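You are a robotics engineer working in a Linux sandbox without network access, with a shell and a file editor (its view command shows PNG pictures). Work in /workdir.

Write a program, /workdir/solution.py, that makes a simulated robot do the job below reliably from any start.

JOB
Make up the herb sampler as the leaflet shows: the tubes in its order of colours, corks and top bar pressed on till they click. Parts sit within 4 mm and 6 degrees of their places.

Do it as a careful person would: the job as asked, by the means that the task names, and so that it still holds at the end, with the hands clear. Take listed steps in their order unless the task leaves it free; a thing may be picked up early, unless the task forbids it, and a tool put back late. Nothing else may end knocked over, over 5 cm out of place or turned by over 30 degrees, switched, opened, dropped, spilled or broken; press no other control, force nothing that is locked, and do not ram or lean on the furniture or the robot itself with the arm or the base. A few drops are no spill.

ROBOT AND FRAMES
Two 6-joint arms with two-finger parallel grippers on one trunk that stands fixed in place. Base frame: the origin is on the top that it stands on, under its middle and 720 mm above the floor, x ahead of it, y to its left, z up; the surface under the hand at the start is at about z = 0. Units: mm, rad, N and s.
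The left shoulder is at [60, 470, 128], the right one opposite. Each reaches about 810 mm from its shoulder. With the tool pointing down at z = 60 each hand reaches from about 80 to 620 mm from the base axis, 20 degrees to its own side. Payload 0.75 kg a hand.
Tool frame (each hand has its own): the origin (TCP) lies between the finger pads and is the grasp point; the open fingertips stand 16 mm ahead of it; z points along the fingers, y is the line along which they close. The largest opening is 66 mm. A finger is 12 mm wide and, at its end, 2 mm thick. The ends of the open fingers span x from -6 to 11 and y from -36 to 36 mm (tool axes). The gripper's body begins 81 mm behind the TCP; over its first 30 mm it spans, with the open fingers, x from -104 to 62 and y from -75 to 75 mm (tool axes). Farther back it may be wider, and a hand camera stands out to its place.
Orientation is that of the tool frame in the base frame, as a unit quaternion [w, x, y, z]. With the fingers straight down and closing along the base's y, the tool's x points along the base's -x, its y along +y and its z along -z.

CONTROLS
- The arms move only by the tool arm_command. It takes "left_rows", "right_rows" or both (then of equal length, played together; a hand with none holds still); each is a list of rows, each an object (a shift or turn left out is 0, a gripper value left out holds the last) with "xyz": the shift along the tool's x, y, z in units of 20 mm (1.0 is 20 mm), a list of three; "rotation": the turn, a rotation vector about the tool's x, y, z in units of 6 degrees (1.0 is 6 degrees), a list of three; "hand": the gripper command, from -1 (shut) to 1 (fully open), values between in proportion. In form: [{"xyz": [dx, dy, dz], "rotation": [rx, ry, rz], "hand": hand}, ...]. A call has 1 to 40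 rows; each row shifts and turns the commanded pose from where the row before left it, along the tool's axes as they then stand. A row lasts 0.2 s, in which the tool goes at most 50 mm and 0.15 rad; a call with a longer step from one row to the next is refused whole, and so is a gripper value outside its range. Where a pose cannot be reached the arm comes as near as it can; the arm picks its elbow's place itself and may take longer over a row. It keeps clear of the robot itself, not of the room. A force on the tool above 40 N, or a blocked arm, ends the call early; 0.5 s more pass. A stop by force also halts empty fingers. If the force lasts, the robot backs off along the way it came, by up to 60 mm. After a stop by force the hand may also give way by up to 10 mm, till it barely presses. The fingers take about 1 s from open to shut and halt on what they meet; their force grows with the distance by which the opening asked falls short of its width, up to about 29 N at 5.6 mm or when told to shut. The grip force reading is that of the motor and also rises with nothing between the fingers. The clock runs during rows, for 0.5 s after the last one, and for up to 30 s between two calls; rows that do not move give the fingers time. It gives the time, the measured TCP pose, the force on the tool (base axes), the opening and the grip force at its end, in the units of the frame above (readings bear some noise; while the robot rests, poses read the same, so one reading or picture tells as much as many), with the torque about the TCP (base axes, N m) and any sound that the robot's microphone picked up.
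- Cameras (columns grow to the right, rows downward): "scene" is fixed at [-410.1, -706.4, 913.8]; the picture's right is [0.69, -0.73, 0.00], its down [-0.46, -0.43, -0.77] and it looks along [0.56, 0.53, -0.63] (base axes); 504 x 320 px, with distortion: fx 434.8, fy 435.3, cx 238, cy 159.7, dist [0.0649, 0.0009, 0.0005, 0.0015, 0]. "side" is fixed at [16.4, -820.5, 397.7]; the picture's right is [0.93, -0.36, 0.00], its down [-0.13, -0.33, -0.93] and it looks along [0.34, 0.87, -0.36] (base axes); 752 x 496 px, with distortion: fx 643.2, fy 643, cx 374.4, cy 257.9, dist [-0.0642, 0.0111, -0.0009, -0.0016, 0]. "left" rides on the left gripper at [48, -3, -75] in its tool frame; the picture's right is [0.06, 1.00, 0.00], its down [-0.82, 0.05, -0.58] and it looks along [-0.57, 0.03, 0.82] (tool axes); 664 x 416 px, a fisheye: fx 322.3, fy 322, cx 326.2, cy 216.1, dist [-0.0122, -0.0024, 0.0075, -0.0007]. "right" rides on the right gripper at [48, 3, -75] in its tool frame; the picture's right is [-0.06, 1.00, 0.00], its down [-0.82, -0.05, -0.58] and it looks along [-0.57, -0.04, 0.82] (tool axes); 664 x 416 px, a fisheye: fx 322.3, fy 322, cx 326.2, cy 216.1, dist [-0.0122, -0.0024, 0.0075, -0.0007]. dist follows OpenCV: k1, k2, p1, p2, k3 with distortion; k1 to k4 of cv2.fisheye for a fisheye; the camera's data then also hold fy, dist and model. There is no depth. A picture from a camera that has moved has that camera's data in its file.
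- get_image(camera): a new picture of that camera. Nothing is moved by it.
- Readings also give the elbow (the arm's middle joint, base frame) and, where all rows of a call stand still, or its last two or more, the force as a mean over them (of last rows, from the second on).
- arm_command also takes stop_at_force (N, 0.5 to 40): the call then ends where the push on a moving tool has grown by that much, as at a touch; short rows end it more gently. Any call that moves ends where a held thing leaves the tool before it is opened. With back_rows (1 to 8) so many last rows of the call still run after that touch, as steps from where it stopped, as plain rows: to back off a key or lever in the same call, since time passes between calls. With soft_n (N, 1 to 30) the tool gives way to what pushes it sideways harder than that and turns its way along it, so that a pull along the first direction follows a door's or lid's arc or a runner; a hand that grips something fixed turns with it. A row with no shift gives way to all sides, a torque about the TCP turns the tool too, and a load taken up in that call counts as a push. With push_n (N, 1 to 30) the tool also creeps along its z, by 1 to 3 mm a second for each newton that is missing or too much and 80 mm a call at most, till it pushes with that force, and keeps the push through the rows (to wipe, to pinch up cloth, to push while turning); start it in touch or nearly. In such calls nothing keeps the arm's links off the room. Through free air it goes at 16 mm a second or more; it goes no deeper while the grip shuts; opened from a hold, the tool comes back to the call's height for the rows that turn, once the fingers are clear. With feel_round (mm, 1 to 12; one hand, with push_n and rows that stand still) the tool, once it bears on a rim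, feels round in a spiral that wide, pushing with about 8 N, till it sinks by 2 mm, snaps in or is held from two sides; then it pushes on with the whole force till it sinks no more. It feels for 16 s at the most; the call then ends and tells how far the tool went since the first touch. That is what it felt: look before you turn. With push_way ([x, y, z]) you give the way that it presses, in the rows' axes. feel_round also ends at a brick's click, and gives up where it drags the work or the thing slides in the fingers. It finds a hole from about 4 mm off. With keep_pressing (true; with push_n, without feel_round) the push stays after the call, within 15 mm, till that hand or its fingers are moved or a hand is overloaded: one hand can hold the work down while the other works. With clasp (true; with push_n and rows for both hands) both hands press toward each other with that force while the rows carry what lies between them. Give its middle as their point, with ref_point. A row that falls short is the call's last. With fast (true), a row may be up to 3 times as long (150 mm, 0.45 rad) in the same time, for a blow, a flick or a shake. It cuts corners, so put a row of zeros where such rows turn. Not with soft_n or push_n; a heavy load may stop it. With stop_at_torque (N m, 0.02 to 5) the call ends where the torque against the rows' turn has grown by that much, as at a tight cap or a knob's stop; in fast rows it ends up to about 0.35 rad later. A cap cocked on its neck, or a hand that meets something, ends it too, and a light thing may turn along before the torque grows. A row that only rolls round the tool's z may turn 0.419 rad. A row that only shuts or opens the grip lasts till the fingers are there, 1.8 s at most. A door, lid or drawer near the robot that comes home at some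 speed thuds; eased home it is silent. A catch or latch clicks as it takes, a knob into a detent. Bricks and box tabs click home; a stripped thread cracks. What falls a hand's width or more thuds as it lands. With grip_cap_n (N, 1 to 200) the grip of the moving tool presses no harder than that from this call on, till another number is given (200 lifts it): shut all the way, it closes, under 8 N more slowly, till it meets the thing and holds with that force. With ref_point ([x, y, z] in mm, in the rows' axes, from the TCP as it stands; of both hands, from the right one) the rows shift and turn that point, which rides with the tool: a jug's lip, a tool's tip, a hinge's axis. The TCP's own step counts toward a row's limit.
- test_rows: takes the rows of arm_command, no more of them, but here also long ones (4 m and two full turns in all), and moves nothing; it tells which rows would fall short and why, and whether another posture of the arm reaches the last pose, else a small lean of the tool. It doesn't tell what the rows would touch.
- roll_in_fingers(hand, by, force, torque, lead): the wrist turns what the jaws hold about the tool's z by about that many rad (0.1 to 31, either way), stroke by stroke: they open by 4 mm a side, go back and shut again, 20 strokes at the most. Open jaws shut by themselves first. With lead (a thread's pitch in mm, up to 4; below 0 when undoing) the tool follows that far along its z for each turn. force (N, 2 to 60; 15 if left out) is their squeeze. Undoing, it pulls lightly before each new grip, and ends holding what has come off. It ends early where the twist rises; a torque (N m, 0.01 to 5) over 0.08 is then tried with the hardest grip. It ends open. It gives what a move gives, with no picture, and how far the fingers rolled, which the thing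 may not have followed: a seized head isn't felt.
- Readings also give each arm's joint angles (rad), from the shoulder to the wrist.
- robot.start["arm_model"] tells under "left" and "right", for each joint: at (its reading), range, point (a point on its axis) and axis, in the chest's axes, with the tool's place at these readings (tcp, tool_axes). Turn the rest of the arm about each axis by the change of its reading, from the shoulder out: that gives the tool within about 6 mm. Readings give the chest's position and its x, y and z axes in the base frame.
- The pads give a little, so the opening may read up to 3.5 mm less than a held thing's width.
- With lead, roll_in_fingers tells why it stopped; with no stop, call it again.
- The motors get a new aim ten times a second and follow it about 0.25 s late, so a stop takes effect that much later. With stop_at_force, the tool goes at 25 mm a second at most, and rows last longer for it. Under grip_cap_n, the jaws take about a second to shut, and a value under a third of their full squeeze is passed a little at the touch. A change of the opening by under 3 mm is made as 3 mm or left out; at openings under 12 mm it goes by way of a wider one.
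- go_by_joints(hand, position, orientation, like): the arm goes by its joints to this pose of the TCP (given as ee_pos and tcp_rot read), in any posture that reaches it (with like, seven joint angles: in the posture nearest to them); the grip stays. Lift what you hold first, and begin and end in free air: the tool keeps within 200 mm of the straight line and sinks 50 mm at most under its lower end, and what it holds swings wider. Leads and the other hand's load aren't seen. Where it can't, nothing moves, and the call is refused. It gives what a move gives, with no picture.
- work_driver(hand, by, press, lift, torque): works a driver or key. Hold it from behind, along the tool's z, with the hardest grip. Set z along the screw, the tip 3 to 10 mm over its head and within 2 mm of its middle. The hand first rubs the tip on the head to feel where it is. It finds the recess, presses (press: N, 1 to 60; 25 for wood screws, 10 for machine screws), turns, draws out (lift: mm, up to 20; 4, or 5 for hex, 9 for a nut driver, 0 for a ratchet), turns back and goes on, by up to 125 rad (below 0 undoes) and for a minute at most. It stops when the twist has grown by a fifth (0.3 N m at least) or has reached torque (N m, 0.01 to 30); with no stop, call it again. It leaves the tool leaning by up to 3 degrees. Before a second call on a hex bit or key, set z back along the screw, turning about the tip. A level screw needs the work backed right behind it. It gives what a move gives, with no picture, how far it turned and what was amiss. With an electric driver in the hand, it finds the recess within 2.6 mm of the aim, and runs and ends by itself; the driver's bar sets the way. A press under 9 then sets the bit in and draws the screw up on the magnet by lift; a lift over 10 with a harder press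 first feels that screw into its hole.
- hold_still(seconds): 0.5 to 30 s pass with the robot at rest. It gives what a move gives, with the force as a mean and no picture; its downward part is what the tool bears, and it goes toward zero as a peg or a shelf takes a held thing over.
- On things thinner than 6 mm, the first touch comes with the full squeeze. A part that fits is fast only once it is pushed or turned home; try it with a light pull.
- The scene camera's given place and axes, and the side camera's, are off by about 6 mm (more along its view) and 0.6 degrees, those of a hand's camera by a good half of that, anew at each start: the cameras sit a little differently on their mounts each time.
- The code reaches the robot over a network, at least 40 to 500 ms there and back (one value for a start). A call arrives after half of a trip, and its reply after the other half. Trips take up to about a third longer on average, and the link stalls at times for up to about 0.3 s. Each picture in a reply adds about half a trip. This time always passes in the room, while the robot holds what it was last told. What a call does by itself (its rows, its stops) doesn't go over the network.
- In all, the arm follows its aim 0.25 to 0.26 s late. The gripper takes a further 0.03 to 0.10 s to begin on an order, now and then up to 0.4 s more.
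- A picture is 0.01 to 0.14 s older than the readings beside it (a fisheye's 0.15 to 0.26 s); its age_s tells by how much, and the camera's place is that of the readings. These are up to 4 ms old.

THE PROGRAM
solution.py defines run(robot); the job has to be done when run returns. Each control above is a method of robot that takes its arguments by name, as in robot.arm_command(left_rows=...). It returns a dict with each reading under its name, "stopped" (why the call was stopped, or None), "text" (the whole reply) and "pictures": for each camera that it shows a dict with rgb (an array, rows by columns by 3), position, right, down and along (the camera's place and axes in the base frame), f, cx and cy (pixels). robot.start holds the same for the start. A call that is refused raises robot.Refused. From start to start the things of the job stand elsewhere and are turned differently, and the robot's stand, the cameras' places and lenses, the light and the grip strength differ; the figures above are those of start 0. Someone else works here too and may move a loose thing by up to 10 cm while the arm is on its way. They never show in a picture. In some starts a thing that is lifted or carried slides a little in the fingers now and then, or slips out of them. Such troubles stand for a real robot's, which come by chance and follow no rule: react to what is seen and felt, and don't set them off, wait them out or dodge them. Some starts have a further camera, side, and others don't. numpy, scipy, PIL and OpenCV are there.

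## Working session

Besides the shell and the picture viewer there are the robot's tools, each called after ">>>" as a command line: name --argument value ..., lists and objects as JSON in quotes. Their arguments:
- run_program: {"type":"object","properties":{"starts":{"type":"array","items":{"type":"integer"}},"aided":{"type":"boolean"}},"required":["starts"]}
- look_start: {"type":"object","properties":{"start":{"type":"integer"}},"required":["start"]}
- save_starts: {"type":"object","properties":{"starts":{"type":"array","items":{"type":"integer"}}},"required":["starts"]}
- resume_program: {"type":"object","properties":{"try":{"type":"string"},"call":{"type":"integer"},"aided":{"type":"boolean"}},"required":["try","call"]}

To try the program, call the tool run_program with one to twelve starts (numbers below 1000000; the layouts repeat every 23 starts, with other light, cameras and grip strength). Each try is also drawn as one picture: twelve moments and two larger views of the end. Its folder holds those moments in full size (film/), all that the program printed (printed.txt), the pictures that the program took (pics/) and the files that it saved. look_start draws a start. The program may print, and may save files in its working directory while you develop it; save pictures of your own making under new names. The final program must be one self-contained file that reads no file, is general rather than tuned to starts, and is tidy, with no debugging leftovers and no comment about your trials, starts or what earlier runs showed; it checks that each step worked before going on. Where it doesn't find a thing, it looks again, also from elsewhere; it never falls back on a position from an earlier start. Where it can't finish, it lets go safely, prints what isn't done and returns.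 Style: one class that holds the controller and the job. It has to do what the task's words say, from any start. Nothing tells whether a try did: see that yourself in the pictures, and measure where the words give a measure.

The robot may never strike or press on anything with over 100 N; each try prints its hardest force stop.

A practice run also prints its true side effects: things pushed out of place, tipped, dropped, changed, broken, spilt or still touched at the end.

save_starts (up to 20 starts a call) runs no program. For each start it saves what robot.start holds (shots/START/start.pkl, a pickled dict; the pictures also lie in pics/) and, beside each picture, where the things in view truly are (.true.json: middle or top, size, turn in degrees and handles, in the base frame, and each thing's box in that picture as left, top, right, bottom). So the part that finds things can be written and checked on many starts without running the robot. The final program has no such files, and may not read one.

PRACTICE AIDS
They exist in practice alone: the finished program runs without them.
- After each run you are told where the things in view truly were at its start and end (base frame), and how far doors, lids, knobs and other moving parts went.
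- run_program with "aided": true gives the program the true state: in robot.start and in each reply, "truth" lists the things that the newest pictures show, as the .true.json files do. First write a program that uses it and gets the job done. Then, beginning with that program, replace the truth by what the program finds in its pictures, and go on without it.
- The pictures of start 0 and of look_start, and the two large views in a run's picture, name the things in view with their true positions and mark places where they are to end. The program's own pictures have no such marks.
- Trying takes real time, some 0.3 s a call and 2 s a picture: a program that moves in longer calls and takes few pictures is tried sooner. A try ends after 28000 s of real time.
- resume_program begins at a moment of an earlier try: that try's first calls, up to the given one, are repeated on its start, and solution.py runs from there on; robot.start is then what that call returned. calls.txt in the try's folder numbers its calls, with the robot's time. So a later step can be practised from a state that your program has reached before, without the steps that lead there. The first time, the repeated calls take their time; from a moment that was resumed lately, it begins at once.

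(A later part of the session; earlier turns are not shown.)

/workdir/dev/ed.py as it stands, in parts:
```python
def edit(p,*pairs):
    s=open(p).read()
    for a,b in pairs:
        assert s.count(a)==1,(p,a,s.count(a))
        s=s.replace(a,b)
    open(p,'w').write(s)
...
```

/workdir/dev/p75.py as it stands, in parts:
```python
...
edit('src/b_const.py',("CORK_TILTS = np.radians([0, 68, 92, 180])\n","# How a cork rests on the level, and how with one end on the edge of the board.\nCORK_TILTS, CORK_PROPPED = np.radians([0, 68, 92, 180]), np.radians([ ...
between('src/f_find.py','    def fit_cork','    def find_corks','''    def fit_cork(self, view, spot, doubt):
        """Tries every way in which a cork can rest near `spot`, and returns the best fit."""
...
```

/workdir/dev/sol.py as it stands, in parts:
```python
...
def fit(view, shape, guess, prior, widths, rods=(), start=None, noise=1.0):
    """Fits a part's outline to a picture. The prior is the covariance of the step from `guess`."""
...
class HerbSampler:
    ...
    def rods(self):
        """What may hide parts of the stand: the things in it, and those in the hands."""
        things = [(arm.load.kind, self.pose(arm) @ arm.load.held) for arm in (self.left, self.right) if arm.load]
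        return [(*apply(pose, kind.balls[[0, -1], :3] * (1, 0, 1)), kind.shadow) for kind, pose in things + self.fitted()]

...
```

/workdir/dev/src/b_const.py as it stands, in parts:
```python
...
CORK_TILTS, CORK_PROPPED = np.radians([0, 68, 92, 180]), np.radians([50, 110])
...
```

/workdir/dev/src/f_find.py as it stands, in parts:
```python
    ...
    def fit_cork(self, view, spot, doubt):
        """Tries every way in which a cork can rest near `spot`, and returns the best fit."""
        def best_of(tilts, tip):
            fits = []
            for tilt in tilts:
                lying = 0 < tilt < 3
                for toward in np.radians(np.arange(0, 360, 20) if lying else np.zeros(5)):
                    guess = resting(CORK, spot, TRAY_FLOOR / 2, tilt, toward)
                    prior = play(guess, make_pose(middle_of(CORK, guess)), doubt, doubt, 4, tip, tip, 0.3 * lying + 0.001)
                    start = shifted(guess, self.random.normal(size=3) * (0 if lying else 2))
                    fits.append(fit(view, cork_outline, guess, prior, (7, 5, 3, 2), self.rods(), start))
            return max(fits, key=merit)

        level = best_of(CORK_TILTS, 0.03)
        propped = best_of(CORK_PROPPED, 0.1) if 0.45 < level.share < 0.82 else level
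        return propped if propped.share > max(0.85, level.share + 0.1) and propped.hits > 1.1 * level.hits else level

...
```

```bash
cd /workdir/dev; cat src/h_job.py src/z_end.py; cat t74.py t77.py t78.py
```

```text
    # ------------------------------------------------------------ looking round

    def park(self, arm):
        if arm.side * self.pose(arm)[1, 3] < 300 or self.pose(arm)[2, 3] < 190:
            self.travel(arm, lookout(arm, PARKING))

    def views(self, arm, poses):
        """A picture from each of these poses that the hand can get to."""
        for pose in poses:
            self.park(self.other(arm))
            try:
                self.travel(arm, pose, None if arm.load else FULL_OPENING)
            except NoWay:
                continue
            yield self.look(arm)

    def gazes(self, arm, point=None):
        """Poses that look at the stand, or at one point of it, from many sides."""
        return [gaze(arm, apply(self.stand(), (arm.side * x, 0, STAND_TOP) if point is None else point), *how)
                for x, *how in GAZES]

    def survey_stand(self):
        """Looks from here and there until the stand is found."""
        for arm in sorted((self.left, self.right), key=lambda arm: bool(arm.load)):
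            places = [lookout(arm, place) for place in STAND_VIEWS]
            for view in self.views(arm, places + (self.gazes(arm) if self.places else [])):
                if self.find_stand(view):
                    self.stand_lost, self.stand_sure = False, True
                    return
        raise Trouble("the stand is not to be seen")

    def calibrate(self, arm):
        """Looks at the stand from several sides until one set of the arm's errors explains the pictures."""
        prior, views = (self.state.copy(), self.doubt.copy()), []
        for view in self.views(arm, self.gazes(arm)):
            views.append(view)
            for first in range(len(views)) if len(views) > 3 else ():
                if self.calibrate_mount(views) and self.find_stand(views[first]):
                    fits = [self.track_stand(each, 10) for each in views[first + 1:] + views[:first]]
                    if sum(bool(found) and found.share > 0.75 for found in fits) >= 3:
                        self.plate += sum(self.plate_side(each) for each in views)
                        return
                self.state, self.doubt = (part.copy() for part in prior)
        self.stand_lost = True
        raise Trouble(f"the {arm.name} camera does not make out the stand")

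    def survey(self, kind, enough):
        """Looks for parts of a kind, first where one was lost, until there are enough."""
        first = self.right if kind is CORK else self.left
        lookouts = [(arm, lookout(arm, place)) for arm, place in product((first, self.other(first)), TABLE_VIEWS)]
        if self.lost is not None:
            lookouts.sort(key=lambda pair: np.linalg.norm(apply(pair[1], CAMERA + 320 * CLEAR_SIGHT)[:2] - self.lost[:2]))
        for arm, pose in lookouts:
            for view in self.views(arm, [] if enough() else [pose]):
                self.note(view, kind)
        self.lost = None

    def survey_plate(self):
        """Learns which side of the stand is its front."""
        for arm in (self.left, self.right):
            for view in self.views(arm, (pose for pose in self.gazes(arm) if abs(self.plate) < 3)):
                self.plate += self.plate_side(view) if self.track_stand(view) else 0
        if not self.plate:
            raise Trouble("the stand's label plate is not to be seen")

    def survey_leaflet(self):
        """Finds the tubes, reads their order, and lists the places to fill in the order of the steps."""
        self.survey(TUBE, lambda: len(self.loose(TUBE)) >= 6)
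        tubes = sorted(self.loose(TUBE), key=lambda tube: -tube.share)[:6]
        if len(tubes) < 6:
            raise Trouble(f"only {len(tubes)} tubes are to be seen")
        self.note_block(tubes)
        for view in chain(*(self.views(arm, [lookout(arm, place) for place in LEAFLET_VIEWS]) for arm in (self.left, self.right))):
            self.note(view, BAR)
            order = self.read_leaflet(view, tubes)
            if order:
                break
        else:
            raise Trouble("the leaflet cannot be read")
        holes = HOLES if self.plate < 0 else HOLES[::-1]
        row = [make_place(TUBE, f"tube {k + 1}", holes[k], HOLE_FLOOR, order[k].colour) for k in range(6)]
        self.places = [place for step in (row[:3], row[3:]) for place in sorted(step, key=lambda place: place.seat[0, 3])]
        self.places += [make_place(CORK, f"cork {list(holes).index(x) + 1}", x, CORK_SEAT) for x in HOLES[[2, 1, 0, 3, 4, 5]]]
        self.places.append(make_place(BAR, "top bar", 0, POST_TOP))

    def all_found(self, kind):
        return len(self.loose(kind)) >= sum(place.kind is kind and not place.filled for place in self.places)

    def observe(self, arm):
        """Measures the stand and the held part in one picture."""
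        view, before = self.look(arm), self.stand()
        if not (self.track_stand(view) or self.stand_sure):
            self.stand_lost = True
            raise Trouble("the stand is not where it was")
        if np.linalg.norm(gap(self.stand(), before) * [1, 1, 1, 150, 150, 150]) > 12:
            raise Trouble("the stand has moved")
        if arm.load:
            self.check_load(view, arm)
        return view

    def inspect(self, place):
        """Looks at a place from up to four sides; the pose of its part there, or None if it is empty."""
        point, misses = middle_of(place.kind, place.seat), 0
        arms = sorted((self.left, self.right), key=lambda arm: np.linalg.norm(self.pose(arm)[:3, 3] - apply(self.stand(), point)))
        for view in chain([self.look(arms[0])], *(self.views(arm, self.gazes(arm, point)) for arm in arms)):
            tracked, pose = self.track_stand(view), self.measure(view, place)
            misses += bool(tracked)
            if pose is not None or misses == 4:
                return pose
        self.stand_lost = True
        raise Trouble(f"the place of {place.name} is not to be seen")

    # ------------------------------------------------------------ handling

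    def over_stand(self, point):
        return (abs(apply(inverse(self.stand()), point)[:2]) < STAND_HALF).all()

    def confirm(self, view, part):
        """Measures a part from close by, and calls for a new plan if it has moved or has gone from the table."""
        kind, before = part.kind, part.pose
        if not self.locate(view, part) and before[2, 3] < CORK_SEAT - 10:
            self.forget(part)
            self.note(view, kind)
            self.lost = before[:3, 3]
            raise Trouble(f"the {kind.name} is not where it was")
        if (np.linalg.norm(middle_of(kind, part.pose) - middle_of(kind, before)) > 10
                or np.linalg.norm((part.pose - before)[:3, 0 if kind is BAR else 2]) > 0.2):
            raise Trouble(f"the {kind.name} has moved")

    def take(self, part, plan):
        """Has a close look at a part, and picks it up."""
        arm, kind, (facing, lean, roll) = plan.arm, part.kind, plan.way
        middle, along, self.recent = middle_of(kind, part.pose), self.long_way(part), part
        ahead = heading(middle - arm.points[1])
        # A hand that leans far sees badly, so it first looks from above.
        above = [gaze(arm, middle, arm.side * np.degrees(way), 10, distance) for distance, way
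                 in product((160, 220), (facing, ahead + wrapped(facing - ahead) / 2, ahead)) if lean > 0.5]
        view = next(self.views(arm, above), None)
        if view:
            self.confirm(view, part)
        self.park(self.other(arm))
        self.travel(arm, backed(self.grip(part, *plan.way)[0], 50), kind.width + TAKE)
        (self.locate if view else self.confirm)(self.look(arm), part)
        tool, held = self.grip(part, facing + (0 if along is None else wrapped(self.long_way(part) - along)), lean, roll)
        self.move(arm, backed(tool, 30), tool, speed=14)
        self.settle(arm, PAD, tool, 1.5)
        part.held = shifted(held, apply(inverse(self.pose(arm)), tool[:3, 3]) * (1, 0, 1))
        self.set_opening(arm, 0)
        part.width = self.opening(arm)
        if not -5.5 < part.width - kind.width < 3.5:
            self.lost = middle
            self.forget(part)
            self.set_opening(arm, kind.width + TAKE)
            self.move(arm, backed(tool, 50), speed=14, free=False)
            raise Trouble(f"the fingers missed the {kind.name}")
        self.forget(part)
        arm.load = part
        self.move(arm, shifted(tool, LIFT * UP), speed=10, free=False)

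    def carry(self, arm, targets, rise, steepest):
        """Brings the held part to `rise` over the best of the target poses; which that is, or None."""
        tools, opening = [target @ inverse(arm.load.held) for target in targets], arm.load.kind.width + LET_GO
        self.park(self.other(arm))
        left = list(range(len(tools)))
        for _ in range(6):
            choice = self.choose(arm, [tools[k] for k in left], opening, self.solids(), rise, steepest, leeway=1)
            if choice is None:
                break
            index = left.pop(choice[1])
            try:
                self.travel(arm, shifted(tools[index], rise * UP))
                return index
            except NoWay:
                continue
        return None

    def release(self, arm):
        self.move(arm, self.pose(arm), free=False)
        self.set_opening(arm, self.opening(arm) + LET_GO)
        arm.load = None

    def withdraw(self, arm):
        self.move(arm, backed(self.pose(arm), 50), speed=12, free=False)

    def set_down(self, arm, poses):
        """Sets the held part on the table, in one of these poses. A cork may be a little tilted from it."""
        part = arm.load
        for tilt in (0, 0.1, -0.1) if part.kind is CORK else (0,):
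            ends = [pose @ make_pose(rotation=turn((0, tilt, 0))) for pose in poses]
            index = self.carry(arm, ends, LIFT, STEEPEST)
            if index is not None:
                break
        else:
            raise NoWay(f"the {part.kind.name} cannot be set down")
        self.check_load(self.look(arm), arm)
        self.move(arm, shifted(ends[index], 7 * UP) @ inverse(part.held), speed=12)
        self.lower(arm, 24)
        self.release(arm)
        part.pose = poses[index]
        self.parts.append(part)
        self.withdraw(arm)

    def put_aside(self, arm):
        """Gets rid of the held part: a cork goes to a free spot, the others go back where they were."""
        part, self.setbacks = arm.load, self.setbacks + 1
        poses = spins(part.pose, part.kind.turns)
        if part.kind is CORK:
            rests = [(0, 0), *product([CORK.lies], np.radians(np.arange(0, 360, 45)))]
            poses = [pose for spot in self.free_spots()[:6] for rest in rests for pose in spins(resting(CORK, spot, 0, *rest))]
        self.set_down(arm, poses)

    def candidates(self, place):
        """The loose parts that would do for a place, the handiest first."""
        parts = [part for part in self.loose(place.kind) if place.kind is not TUBE or self.belongs(part.colour) is place]
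        return sorted(parts, key=lambda part: (part is not self.recent, tilt_of(part.pose) > 0.5, -part.pose[1, 3]))

    def fetch(self, place, targets):
        """Takes up a part for a place, or gets one a step nearer to that."""
        kind = place.kind
        self.survey(kind, lambda: self.candidates(place) and (self.lost is None or self.all_found(kind)))
        for self.margin, part in product((BODY_MARGIN, BODY_MARGIN / 2, 0), self.candidates(place)):
            plan, stopover = self.plan(part, targets, kind.rise, kind.steepest, part), None
            if plan is None and kind is not BAR:
                plan, stopover = self.plan_stopover(part, targets)
            if plan is None:
                continue
            # Once it is held, the top bar hides the stand from the hand that places it.
            for view in self.views(plan.arm, plan.stops[1:] if kind is BAR else ()):
                self.track_stand(view)
            self.take(part, plan)
            if stopover:
                self.set_down(plan.arm, stopover)
            return
        self.forget(*self.candidates(place))
        raise Trouble(f"no {kind.name} is to be had")

    def bring(self, place):
        """Brings a part over its place; returns the arm, and the part's pose to be in the stand's frame."""
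        kind, seats = place.kind, spins(place.seat, place.kind.turns)
        for _ in range(8):
            targets = [self.stand() @ seat for seat in seats]
            arm = self.left if self.left.load else self.right
            if not arm.load:
                self.fetch(place, targets)
                continue
            index = self.carry(arm, targets, kind.rise, kind.steepest)
            if index is not None:
                return arm, seats[index]
            self.put_aside(arm)
        raise Trouble(f"no {kind.name} can be brought to its place")

    def over(self, arm, seat, height):
        """The tool pose that holds the load so high over its seat in the stand."""
        return self.stand() @ shifted(seat, height * UP) @ inverse(arm.load.held)

    def height_over(self, arm, seat):
        return (self.pose(arm) @ arm.load.held)[2, 3] - seat[2, 3]

    def watch(self, arm):
        """The other hand measures the held top bar and the stand from the side."""
        watcher = self.other(arm)
        for x, y, z, facing, lean in BAR_VIEWS:
            axes = tool_axes(self.state[26] - np.pi / 2 + watcher.side * np.radians(facing), np.radians(lean))
            goal = make_pose(apply(self.stand(), (watcher.side * x, y, z)), axes)
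            try:
                if np.linalg.norm(gap(goal, self.pose(watcher))) > 8:
                    self.travel(watcher, goal, FULL_OPENING)
            except NoWay:
                continue
            if self.check_load(self.observe(watcher), arm):
                return

    def line_up(self, arm, seat, height):
        """Measures stand and load close together, and holds the load so high over its seat."""
        bar, foot = arm.load.kind is BAR, arm.load.held[:3, 3]
        if bar:
            self.check_load(self.look(arm), arm)
        else:
            self.observe(arm)
        for _ in range(4):
            goal = self.over(arm, seat, height)
            self.move(arm, goal, speed=8)
            (self.watch if bar else self.observe)(arm)
            if np.linalg.norm(apply(self.over(arm, seat, height) - goal, foot)) < 3.5:
                return

    def enter(self, arm, mouth):
        """Lets the held part sink in at a mouth, with a twist wherever it sticks; True if it went in."""
        kind, foot, goal = arm.load.kind, arm.load.held[:3, 3], -5
        self.settle(arm, foot, self.over(arm, mouth, 4), 0.6)
        for _ in range(6):
            self.ease(arm, foot, self.over(arm, mouth, goal))
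            if self.height_over(arm, mouth) > max(goal + 2, -8):
                self.wring(arm, foot, kind.wring)
            height = self.height_over(arm, mouth)
            if height < -8:
                return True
            goal = height - 2 if height > -2.5 else max(height - 6, -11.5)
        return kind is CORK and height < -4.5

    def insert(self, arm, seat):
        """Puts the held part into its place, as far as it goes without force."""
        kind = arm.load.kind
        for offset in ((0, 0), (0, 0), (1.5, 0), (-1.5, 0), (0, 1.5), (0, -1.5)):
            self.line_up(arm, seat, kind.depth + 8)
            mouth = shifted(seat, (*offset, kind.depth))
            if self.enter(arm, mouth):
                if kind is TUBE:
                    self.move(arm, self.over(arm, seat, -5), speed=5, free=False)
                if self.height_over(arm, seat) < 8:
                    return
            self.move(arm, self.over(arm, mouth, 14), speed=8, free=False)
            self.setbacks += 1
        if kind is CORK:
            self.put_aside(arm)
        raise Trouble(f"the {kind.name} does not go in")

    def thumb(self, place, proud):
        """Presses with shut fingertips on a part that stands so proud of its seat, until it clicks."""
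        spot = apply(place.seat, (2 * place.kind.half[2] + proud) * UP)
        top, options = apply(self.stand(), spot), []
        for arm in (self.left, self.right):
            ahead = heading(top - arm.points[1])
            tools = [make_pose(top + 14 * UP - axes @ TIP, axes) for axes in
                     (tool_axes(ahead + twisted, lean) for twisted, lean in product((0, -0.4, 0.4), LEANS[5:10]))]
            choice = self.choose(arm, tools, 0, self.solids(), 10, 0.62)
            if choice:
                options.append((choice[0] + np.linalg.norm(self.pose(arm)[:3, 3] - top) / 80, arm, tools[choice[1]]))
        if not options:
            raise NoWay(f"no hand can press on {place.name}")
        _, arm, tool = min(options, key=lambda option: option[0])
        self.park(self.other(arm))
        self.travel(arm, tool, 0)
        self.observe(arm)
        tool, floor = shifted(tool, apply(self.stand(), spot) - top), top[2] - proud - 4
        self.settle(arm, TIP, shifted(tool, -6 * UP), 1.2)
        self.ease(arm, TIP, shifted(tool, -15 * UP))
        place.presses += 1
        self.press(arm, TIP, floor)
        if not self.clicked and apply(self.pose(arm), TIP)[2] < floor:
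            place.filled, self.lost = False, top
        self.move(arm, backed(tool, 10), speed=8, free=False)

    # ------------------------------------------------------------ the job

    def put(self, place):
        """Gets a part into a place and checks it. After a mishap this carries on from where things stand."""
        kind = place.kind
        if not (place.filled or place.presses) and self.lost is not None and self.over_stand(self.lost):
            place.filled = self.inspect(place) is not None
        if not place.filled:
            arm, seat = self.bring(place)
            self.insert(arm, seat)
            self.release(arm)
            place.filled, place.presses = True, 0
            self.withdraw(arm)
        pose, seat, self.lost = self.inspect(place), self.stand() @ place.seat, None
        if pose is None:
            place.filled, self.lost = False, seat[:3, 3]
            raise Trouble(f"{place.name} is not in its place")
        off = np.linalg.norm(apply(pose - seat, kind.balls[:, :3]), axis=1).max()
        askew = tilt_of(pose) > 0.25 or off > (3.5 if place.presses > 1 else 8.5)
        if askew and (kind is not CORK or place.presses):
            place.filled, place.presses = False, 0
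            self.recent = SimpleNamespace(kind=kind, pose=pose, colour=place.colour)
            self.parts.append(self.recent)
            raise Trouble(f"{place.name} sits askew")
        if kind is not TUBE and not self.clicked:
            self.thumb(place, max(0, (pose - seat)[2, 3] - 1))
            if not self.clicked:
                raise Trouble(f"{place.name} does not click")
        place.done = True

    def recover(self):
        """Takes the arms in hand, as after a stop, and looks for the stand if that is needed."""
        self.anchor(self.left)
        self.anchor(self.right)
        if self.stand_lost:
            self.survey_stand()

    def persist(self, step, *arguments):
        """Does a step, and tries again when it goes wrong."""
        self.clicked, self.stand_sure, self.setbacks, self.margin = False, False, 0, BODY_MARGIN
        for attempt in range(12):
            try:
                if attempt:
                    self.recover()
                return step(*arguments)
            except Trouble as trouble:
                last, self.setbacks = trouble, self.setbacks + 1
        raise last

    def clear_away(self):
        """Sets down what the hands still hold and takes them out of the way."""
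        for arm in (self.left, self.right):
            if arm.load:
                self.put_aside(arm)
            self.park(arm)

    def run(self):
        try:
            self.persist(self.recover)
            self.persist(self.calibrate, self.left)
            self.persist(self.calibrate, self.right)
            self.persist(self.survey_plate)
            self.persist(self.survey_leaflet)
            for kind in (BAR, CORK):
                self.persist(self.survey, kind, lambda: self.all_found(kind))
            for place in self.places:
                self.persist(self.put, place)
        except Trouble as trouble:
            missing = ", ".join(place.name for place in self.places if not place.done) or "the whole sampler"
            print(f"Stopped, because {trouble}. Not done: {missing}.")
        try:
            self.persist(self.clear_away)
        except Trouble as trouble:
            print(f"The hands are not clear, because {trouble}.")

def run(robot):
    HerbSampler(robot).run()
from off import *
R=Run('029_start87');H=R.H;ims=[]
c=np.array((272,-317,14.))
for n in (1237,1240,1245,1248,1349,1352,1357,1360):
    v=R.view(R.at(n))
    f=H.fit_cork(v,c,5);im=image(v,3);outline(im,v,f.pose,cork_outline,3)
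    ims.append(label(crop(im,pixels_of(v,c),50,3),'%d t%.0f %d %.2f'%(n,np.degrees(tilt_of(f.pose)),f.hits,f.share)))
cv2.imwrite('/tmp/a.png',np.vstack([np.hstack(ims[:4]),np.hstack(ims[4:])]))
from off import *
def one(name):
    R=Run(name);H=R.H;out=[];n=0
    first=[k for k,e in enumerate(R.views) if e['tag']=='survey_leaflet' and e['arm']=='right']
    for k in first:
        v=R.view(k)
        for c in H.find_corks(v):
            t,d=nearest(R.seed%23,'cork',middle_of(CORK,c.pose));n+=1
            tl=np.degrees(tilt_of(c.pose))
            if abs(tl-t['tilt'])>9 or np.linalg.norm(d)>15: out.append((name[-2:],v.number,int(tl),t['tilt'],d.round().tolist(),c.hits,round(c.share,2)))
    return n,out
import glob
r=pmap(one,[os.path.basename(p) for p in sorted(glob.glob('/workdir/runs/02[679]_*'))])
print(sum(x[0] for x in r))
for x in r:
    for o in x[1]: print(o)
from off import *
R=Run('029_start87');H=R.H
c=np.array((272,-317,14.))
for n in (1237,1240,1245,1248,1349,1352,1357,1360):
    v=R.view(R.at(n));out=[]
    for widths in ((7,5,3,2),(12,8,5,3,2)):
      for c in (np.array((272,-317,14.)),np.array((276,-317,14.))):
        fits=[]
        for toward in np.radians(np.arange(0,360,20)):
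            guess=resting(CORK,c,3,np.radians(50),toward);prior=play(guess,make_pose(middle_of(CORK,guess)),5,5,4,.1,.1,.3)
            fits.append(fit(v,cork_outline,guess,prior,widths))
        f=max(fits,key=merit);out.append('%.2f %s'%(f.share,short(SimpleNamespace(kind=CORK,pose=f.pose))[5:]))
    print(n,*out)
```

```bash
cd /workdir/dev; cat > p90.py <<'EOF'
from ed import *
edit('src/f_find.py',
("        def best_of(tilts, tip):\n","        def best_of(tilts, tip, widths):\n"),
("fits.append(fit(view, cork_outline, guess, prior, (7, 5, 3, 2), self.rods(), start))","fits.append(fit(view, cork_outline, guess, prior, widths, self.rods(), start))"),
("level = best_of(CORK_TILTS, 0.03)","level = best_of(CORK_TILTS, 0.03, (7, 5, 3, 2))"),
("propped = best_of(CORK_PROPPED, 0.1) if","propped = best_of(CORK_PROPPED, 0.1, (12, 8, 5, 3, 2)) if"),
("propped.share > max(0.85, level.share + 0.1)","propped.share > max(0.8, level.share + 0.1)"))
EOF
python3 p90.py && ./build.sh none.py && rm -f /tmp/a.png && python3 t74.py && time python3 t77.py
```

```text
313
('52', 51, 59, 69, [-1.0, 3.0, 3.0], 76, 0.84)
real	0m52.532s
user	1m35.701s
sys	0m0.532s
```

View /tmp/a.png

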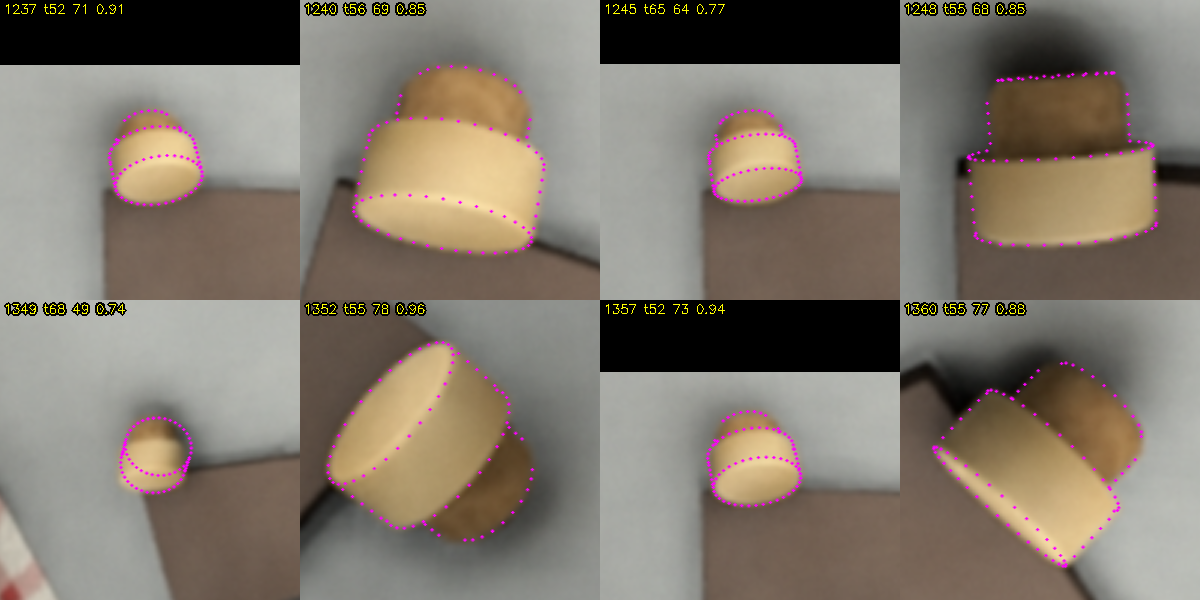

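```bash
cd /workdir/dev; python3 -c "import pyflakes" 2>&1; python3 -c "import pycodestyle" 2>&1; awk 'length>120{print FILENAME":"FNR": "length}' src/*.py; cat > unused.py <<'EOF'
import ast,re,sys
src=open('sol.py').read();t=ast.parse(src)
names=set()
for n in t.body:
    if isinstance(n,(ast.FunctionDef,ast.ClassDef)): names.add(n.name)
    if isinstance(n,ast.Assign):
        for x in ast.walk(n.targets[0]):
            if isinstance(x,ast.Name): names.add(x.id)
    if isinstance(n,(ast.Import,ast.ImportFrom)):
        for a in n.names: names.add(a.asname or a.name)
    if isinstance(n,ast.ClassDef):
        for m in n.body:
            if isinstance(m,ast.FunctionDef): names.add(m.name)
for k in sorted(names):
    if len(re.findall(r'\b'+k+r'\b',src))<2: print('unused',k)
# locals and arguments
for f in ast.walk(t):
    if isinstance(f,ast.FunctionDef):
        st={x.id for x in ast.walk(f) if isinstance(x,ast.Name) and isinstance(x.ctx,ast.Store)}|{a.arg for a in f.args.args}
        ld={x.id for x in ast.walk(f) if isinstance(x,ast.Name) and isinstance(x.ctx,ast.Load)}
        for k in st-ld-{'_'}: print('local',f.name,k)
at={x.attr for x in ast.walk(t) if isinstance(x,ast.Attribute) and isinstance(x.ctx,ast.Store)}|{k.arg for x in ast.walk(t) if isinstance(x,ast.Call) and getattr(x.func,'id','')=='SimpleNamespace' for k in x.keywords if k.arg}
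ld={x.attr for x in ast.walk(t) if isinstance(x,ast.Attribute) and isinstance(x.ctx,ast.Load)}
print('attrs',at-ld)
EOF
python3 unused.py; cat debug.py; cat none.py
```

```text
Traceback (most recent call last):
  File "<string>", line 1, in <module>
    import pyflakes
ModuleNotFoundError: No module named 'pyflakes'
Traceback (most recent call last):
  File "<string>", line 1, in <module>
    import pycodestyle
ModuleNotFoundError: No module named 'pycodestyle'
src/e_see.py:109: 122
src/e_see.py:133: 121
src/f_find.py:115: 122
src/f_find.py:143: 122
src/f_find.py:148: 123
src/f_find.py:210: 134
src/f_find.py:246: 121
src/g_plan.py:40: 128
src/g_plan.py:75: 123
src/g_plan.py:106: 127
src/g_plan.py:118: 130
src/h_job.py:52: 122
src/h_job.py:73: 131
src/h_job.py:82: 122
src/h_job.py:83: 126
src/h_job.py:104: 130
src/h_job.py:144: 121
src/h_job.py:209: 127
src/h_job.py:214: 121
unused __init__
local balance self
local mask_fingers self
local teak self
local sleeve_colour self
local showing self
local grip self
local long_way self
attrs set()


# ================================================================ development harness
import pickle, os, sys, time, traceback, copy


def plain(reply):
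    out = {k: v for k, v in reply.items() if k not in ("pictures",)}
    out["pictures"] = {c: {k: v for k, v in p.items() if k != "rgb"} for c, p in reply.get("pictures", {}).items()}
    return out


class Spy:
    """Passes calls on to the robot and keeps them for offline replay."""

    def __init__(self, robot):
        self.robot, self.start, self.Refused = robot, robot.start, robot.Refused
        self.calls, self.truth, self.now = [], {}, 0.0
        self.file = open("log.txt", "w", buffering=1)

    def say(self, *words):
        print("[%d %.0fs]" % (len(self.calls), self.now), *words, file=self.file)

    def __getattr__(self, name):
        def call(**kwargs):
            try:
                reply = getattr(self.robot, name)(**kwargs)
            except self.robot.Refused as error:
                self.calls.append((name, kwargs, str(error)))
                self.say("REFUSED", name, error)
                raise
            self.calls.append((name, kwargs, plain(reply)))
            self.now = reply.get("time_s", self.now)
            for line in reply.get("text", "").split("\n"):
                if any(w in line.lower() for w in ("sound", "click", "thud", "heard")): self.say("SOUND", line[:200])
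            if reply.get("stopped"):
                self.say("STOPPED", name, reply["stopped"])
            return reply
        return call


def flat(part):
    return part and {**vars(part), "kind": part.kind.name}


def dump(H):
    return copy.deepcopy(dict(places=[flat(p) for p in H.places], fixtures=H.fixtures, span=H.span, plate=H.plate, lost=H.lost, stand_lost=H.stand_lost,
                              parts=[flat(p) for p in H.parts], loads=[flat(a.load) for a in (H.left, H.right)]))


def restore(H, world):
    kinds = {k.name: k for k in (TUBE, CORK, BAR)}
    back = lambda d: d and SimpleNamespace(**{**d, "kind": kinds[d["kind"]]})
    world = copy.deepcopy(world)
    H.parts = [back(p) for p in world.pop("parts")]
    if "slots" in world:
        colours = world["colours"] or [None] * 6
        H.places = [make_place(TUBE, "t", x, HOLE_FLOOR, c) for x, c in zip(HOLES, colours[::-1] if world["plate"] > 0 else colours)] + [make_place(CORK, "c", x, CORK_SEAT) for x in HOLES] + [make_place(BAR, "b", 0, POST_TOP)]
        for p, f in zip(H.places, world["slots"] + world["corked"] + [world["bar_on"]]): p.filled = p.done = f
        world["stand_lost"] = False
    else: H.places = [back(p) for p in world.pop("places")]
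    for p in H.places: vars(p).setdefault("presses", 0)
    world.setdefault("span", (-430, 480))
    H.left.load, H.right.load = [back(p) for p in world.pop("loads")]
    vars(H).update(world)


def short(x):
    if isinstance(x, SimpleNamespace):
        if hasattr(x, "side"): return x.name[0].upper()
        if hasattr(x, "rgb"): return "v%d" % x.number
        if hasattr(x, "seat"): return x.name
        if hasattr(x, "way"): return "plan(%s %s c%.0f)" % (x.arm.name[0].upper(), np.degrees(x.way).round().astype(int).tolist(), x.cost)
        if hasattr(x, "kind"): return "%s(%s t%.0f)" % (x.kind.name, middle_of(x.kind, x.pose).round(1).tolist(), np.degrees(tilt_of(x.pose)))
        if hasattr(x, "outline"): return x.name
        if hasattr(x, "share"): return "fit(%d %.2f)" % (x.hits, x.share)
    if isinstance(x, np.ndarray):
        if x.shape == (6,): return "%s%s" % (x[:3].round(1).tolist(), np.degrees(x[3:]).round(1).tolist())
        return str((x[:3, 3] if x.shape == (4, 4) else x).round(1).tolist())
    if isinstance(x, (list, tuple)): return "[%d]" % len(x) if len(x) > 6 else "[" + " ".join(map(short, x)) + "]"
    if callable(x): return ""
    return "%.2f" % x if isinstance(x, float) else str(x)


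def traced(name, before=False):
    def method(self, *args, **kwargs):
        text = name + " " + " ".join(map(short, args))
        if before: self.say(">", text); self.tag = name
        try:
            result = getattr(HerbSampler, name)(self, *args, **kwargs)
        except Trouble as trouble:
            if not getattr(trouble, "told", 0): self.say("TROUBLE in", text, ":", trouble)
            trouble.told = 1
            raise
        if not before: self.say("   ", name, *map(short, args), "->", short(result))
        return result
    return method


class Dev(HerbSampler):
    for _name in ("put", "take", "set_down", "put_aside", "insert", "recover", "survey_stand", "calibrate", "survey_leaflet", "inspect", "thumb"): locals()[_name] = traced(_name, True)
    for _name in ("locate", "find_stand", "plate_side", "find_tubes", "find_corks", "find_bars", "calibrate_mount", "carry"): locals()[_name] = traced(_name)

    def track_stand(self, view, *args):
        self.place(view); a, t = self.stand(), view.tool
        result = super().track_stand(view, *args)
        self.say("    track", short(view), None if result is None else short(gap(inverse(self.stand()) @ view.tool, inverse(a) @ t)), short(result))
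        return result

    def check_load(self, view, arm):
        a = arm.load.held
        result = super().check_load(view, arm)
        self.say("    load", short(view), short(view.arm), short(result), short(gap(arm.load.held, a)))
        return result

    def measure(self, view, place):
        pose = super().measure(view, place)
        self.say("    measure", short(view), place.name, None if pose is None else short(gap(pose, self.stand() @ place.seat)))
        return pose

    def press(self, arm, point, forces):
        self.pressing = point, apply(self.pose(arm), point)
        self.say("    touch", short(apply(inverse(self.stand()), self.pressing[1])), "lean %.0f" % np.degrees(lean_of(self.pose(arm))))
        try: return super().press(arm, point, forces)
        finally: self.pressing = None

    def lead(self, arm, *angles):
        super().lead(arm, *angles)
        if getattr(self, "pressing", None):
            out = unit((self.pressing[1] - arm.points[1]) * (1, 1, 0)); axes = np.array([out, np.cross(UP, out), UP])
            self.say("      pressed", short(axes @ (apply(self.pose(arm), self.pressing[0]) - self.pressing[1])), short(axes @ self.reading[arm.name + "_force"]))

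    def ease(self, arm, point, goal):
        before = self.miss(arm, point, goal)
        super().ease(arm, point, goal)
        self.say("      ease", short(before * (1, 1, 1, 138)), "->", short(self.miss(arm, point, goal) * (1, 1, 1, 138)))

    def wring(self, arm, point, angle):
        before = self.pose(arm)
        super().wring(arm, point, angle)
        self.say("      wring", short(-self.miss(arm, point, before) * (1, 1, 1, 138)))

    def set_opening(self, arm, opening):
        super().set_opening(arm, opening)
        self.say("    opening", short(opening), self.opening(arm), self.reading[arm.name + "_grasp_force"])

    def checkpoint(self, name):
        arms = [{k: getattr(a, k) for k in ("aim", "trim", "mount", "grey")} for a in (self.left, self.right)]
        pickle.dump(dict(world=dump(self), state=self.state, doubt=self.doubt, arms=arms, calls=len(self.robot.calls)), open("cp_%s.pkl" % name, "wb"))
        self.say("CHECKPOINT", name, len(self.robot.calls))

    def resume(self, path):
        cp = pickle.load(open(path, "rb"))
        restore(self, cp["world"]); self.state, self.doubt = cp["state"], cp["doubt"]
        for arm, values in zip((self.left, self.right), cp["arms"]): vars(arm).update(values)

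    def persist(self, step, *arguments):
        self.checkpoint("%03d" % len(self.robot.calls))
        return super().persist(step, *arguments)

    def __init__(self, robot):
        super().__init__(Spy(robot))
        self.say, self.shots, self.tag = self.robot.say, [], ""
        self.truth0 = robot.start.get("truth")

    def look(self, arm, *args, **kwargs):
        view = super().look(arm, *args, **kwargs)
        view.number = len(self.robot.calls)
        self.shots.append(dict(number=view.number, arm=arm.name, tag=self.tag, reading=plain(self.reading),
                               state=self.state.copy(), doubt=self.doubt.copy(), mount=arm.mount,
                               grey=arm.grey, world=dump(self)))
        return view

    def save(self):
        pickle.dump(dict(start=plain(self.robot.start), calls=self.robot.calls, views=self.shots,
                         state=self.state, doubt=self.doubt), open("log.pkl", "wb"))

    def true(self, word):
        return [t for t in self.truth0 if word in t["name"]]


def guarded(job, work):
    try:
        work()
    except Exception:
        job.say(traceback.format_exc())
        print(traceback.format_exc().splitlines()[-1][-150:])
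    finally:
        job.save()


def run(robot):
    H = Dev(robot)
    guarded(H, H.run)
    H.checkpoint("end")


def resumed(robot, folder, name):
    """A Dev at checkpoint `name` of an earlier try; resume_program must be given the same call."""
    class Old:
        start = pickle.load(open(folder + "/log.pkl", "rb"))["start"]
        def __getattr__(self, key): return getattr(robot, key)
    H = Dev(Old())
    H.resume("%s/cp_%s.pkl" % (folder, name))
    H.reading = H.robot.hold_still(seconds=0.5)
    return H


class Dropper(Dev):
    """Lets go of parts on the way, for practice. drops: {(kind name, n-th carry): part of the way}"""
    drops, carries, due = {}, None, None

    def carry(self, arm, *args):
        self.carries = self.carries or {}
        name = arm.load.kind.name
        self.carries[name] = self.carries.get(name, 0) + 1
        self.due = self.drops.get((name, self.carries[name]))
        try: return super().carry(arm, *args)
        finally: self.due = None

    def send(self, arm, aims, opening=None):
        if self.due is not None and arm.load:
            aims, self.due = aims[:1 + int(self.due * len(aims))], None
            super().send(arm, aims)
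            self.say("DROP", arm.load.kind.name, short(self.pose(arm)))
            self.robot.arm_command(**{arm.name + "_rows": [{"hand": 2 * (arm.load.width + 3.5) / 66 - 1}, {}, {}]})
            return self.call(self.robot.arm_command, **{arm.name + "_rows": [{"hand": -1}]})
        super().send(arm, aims, opening)
```

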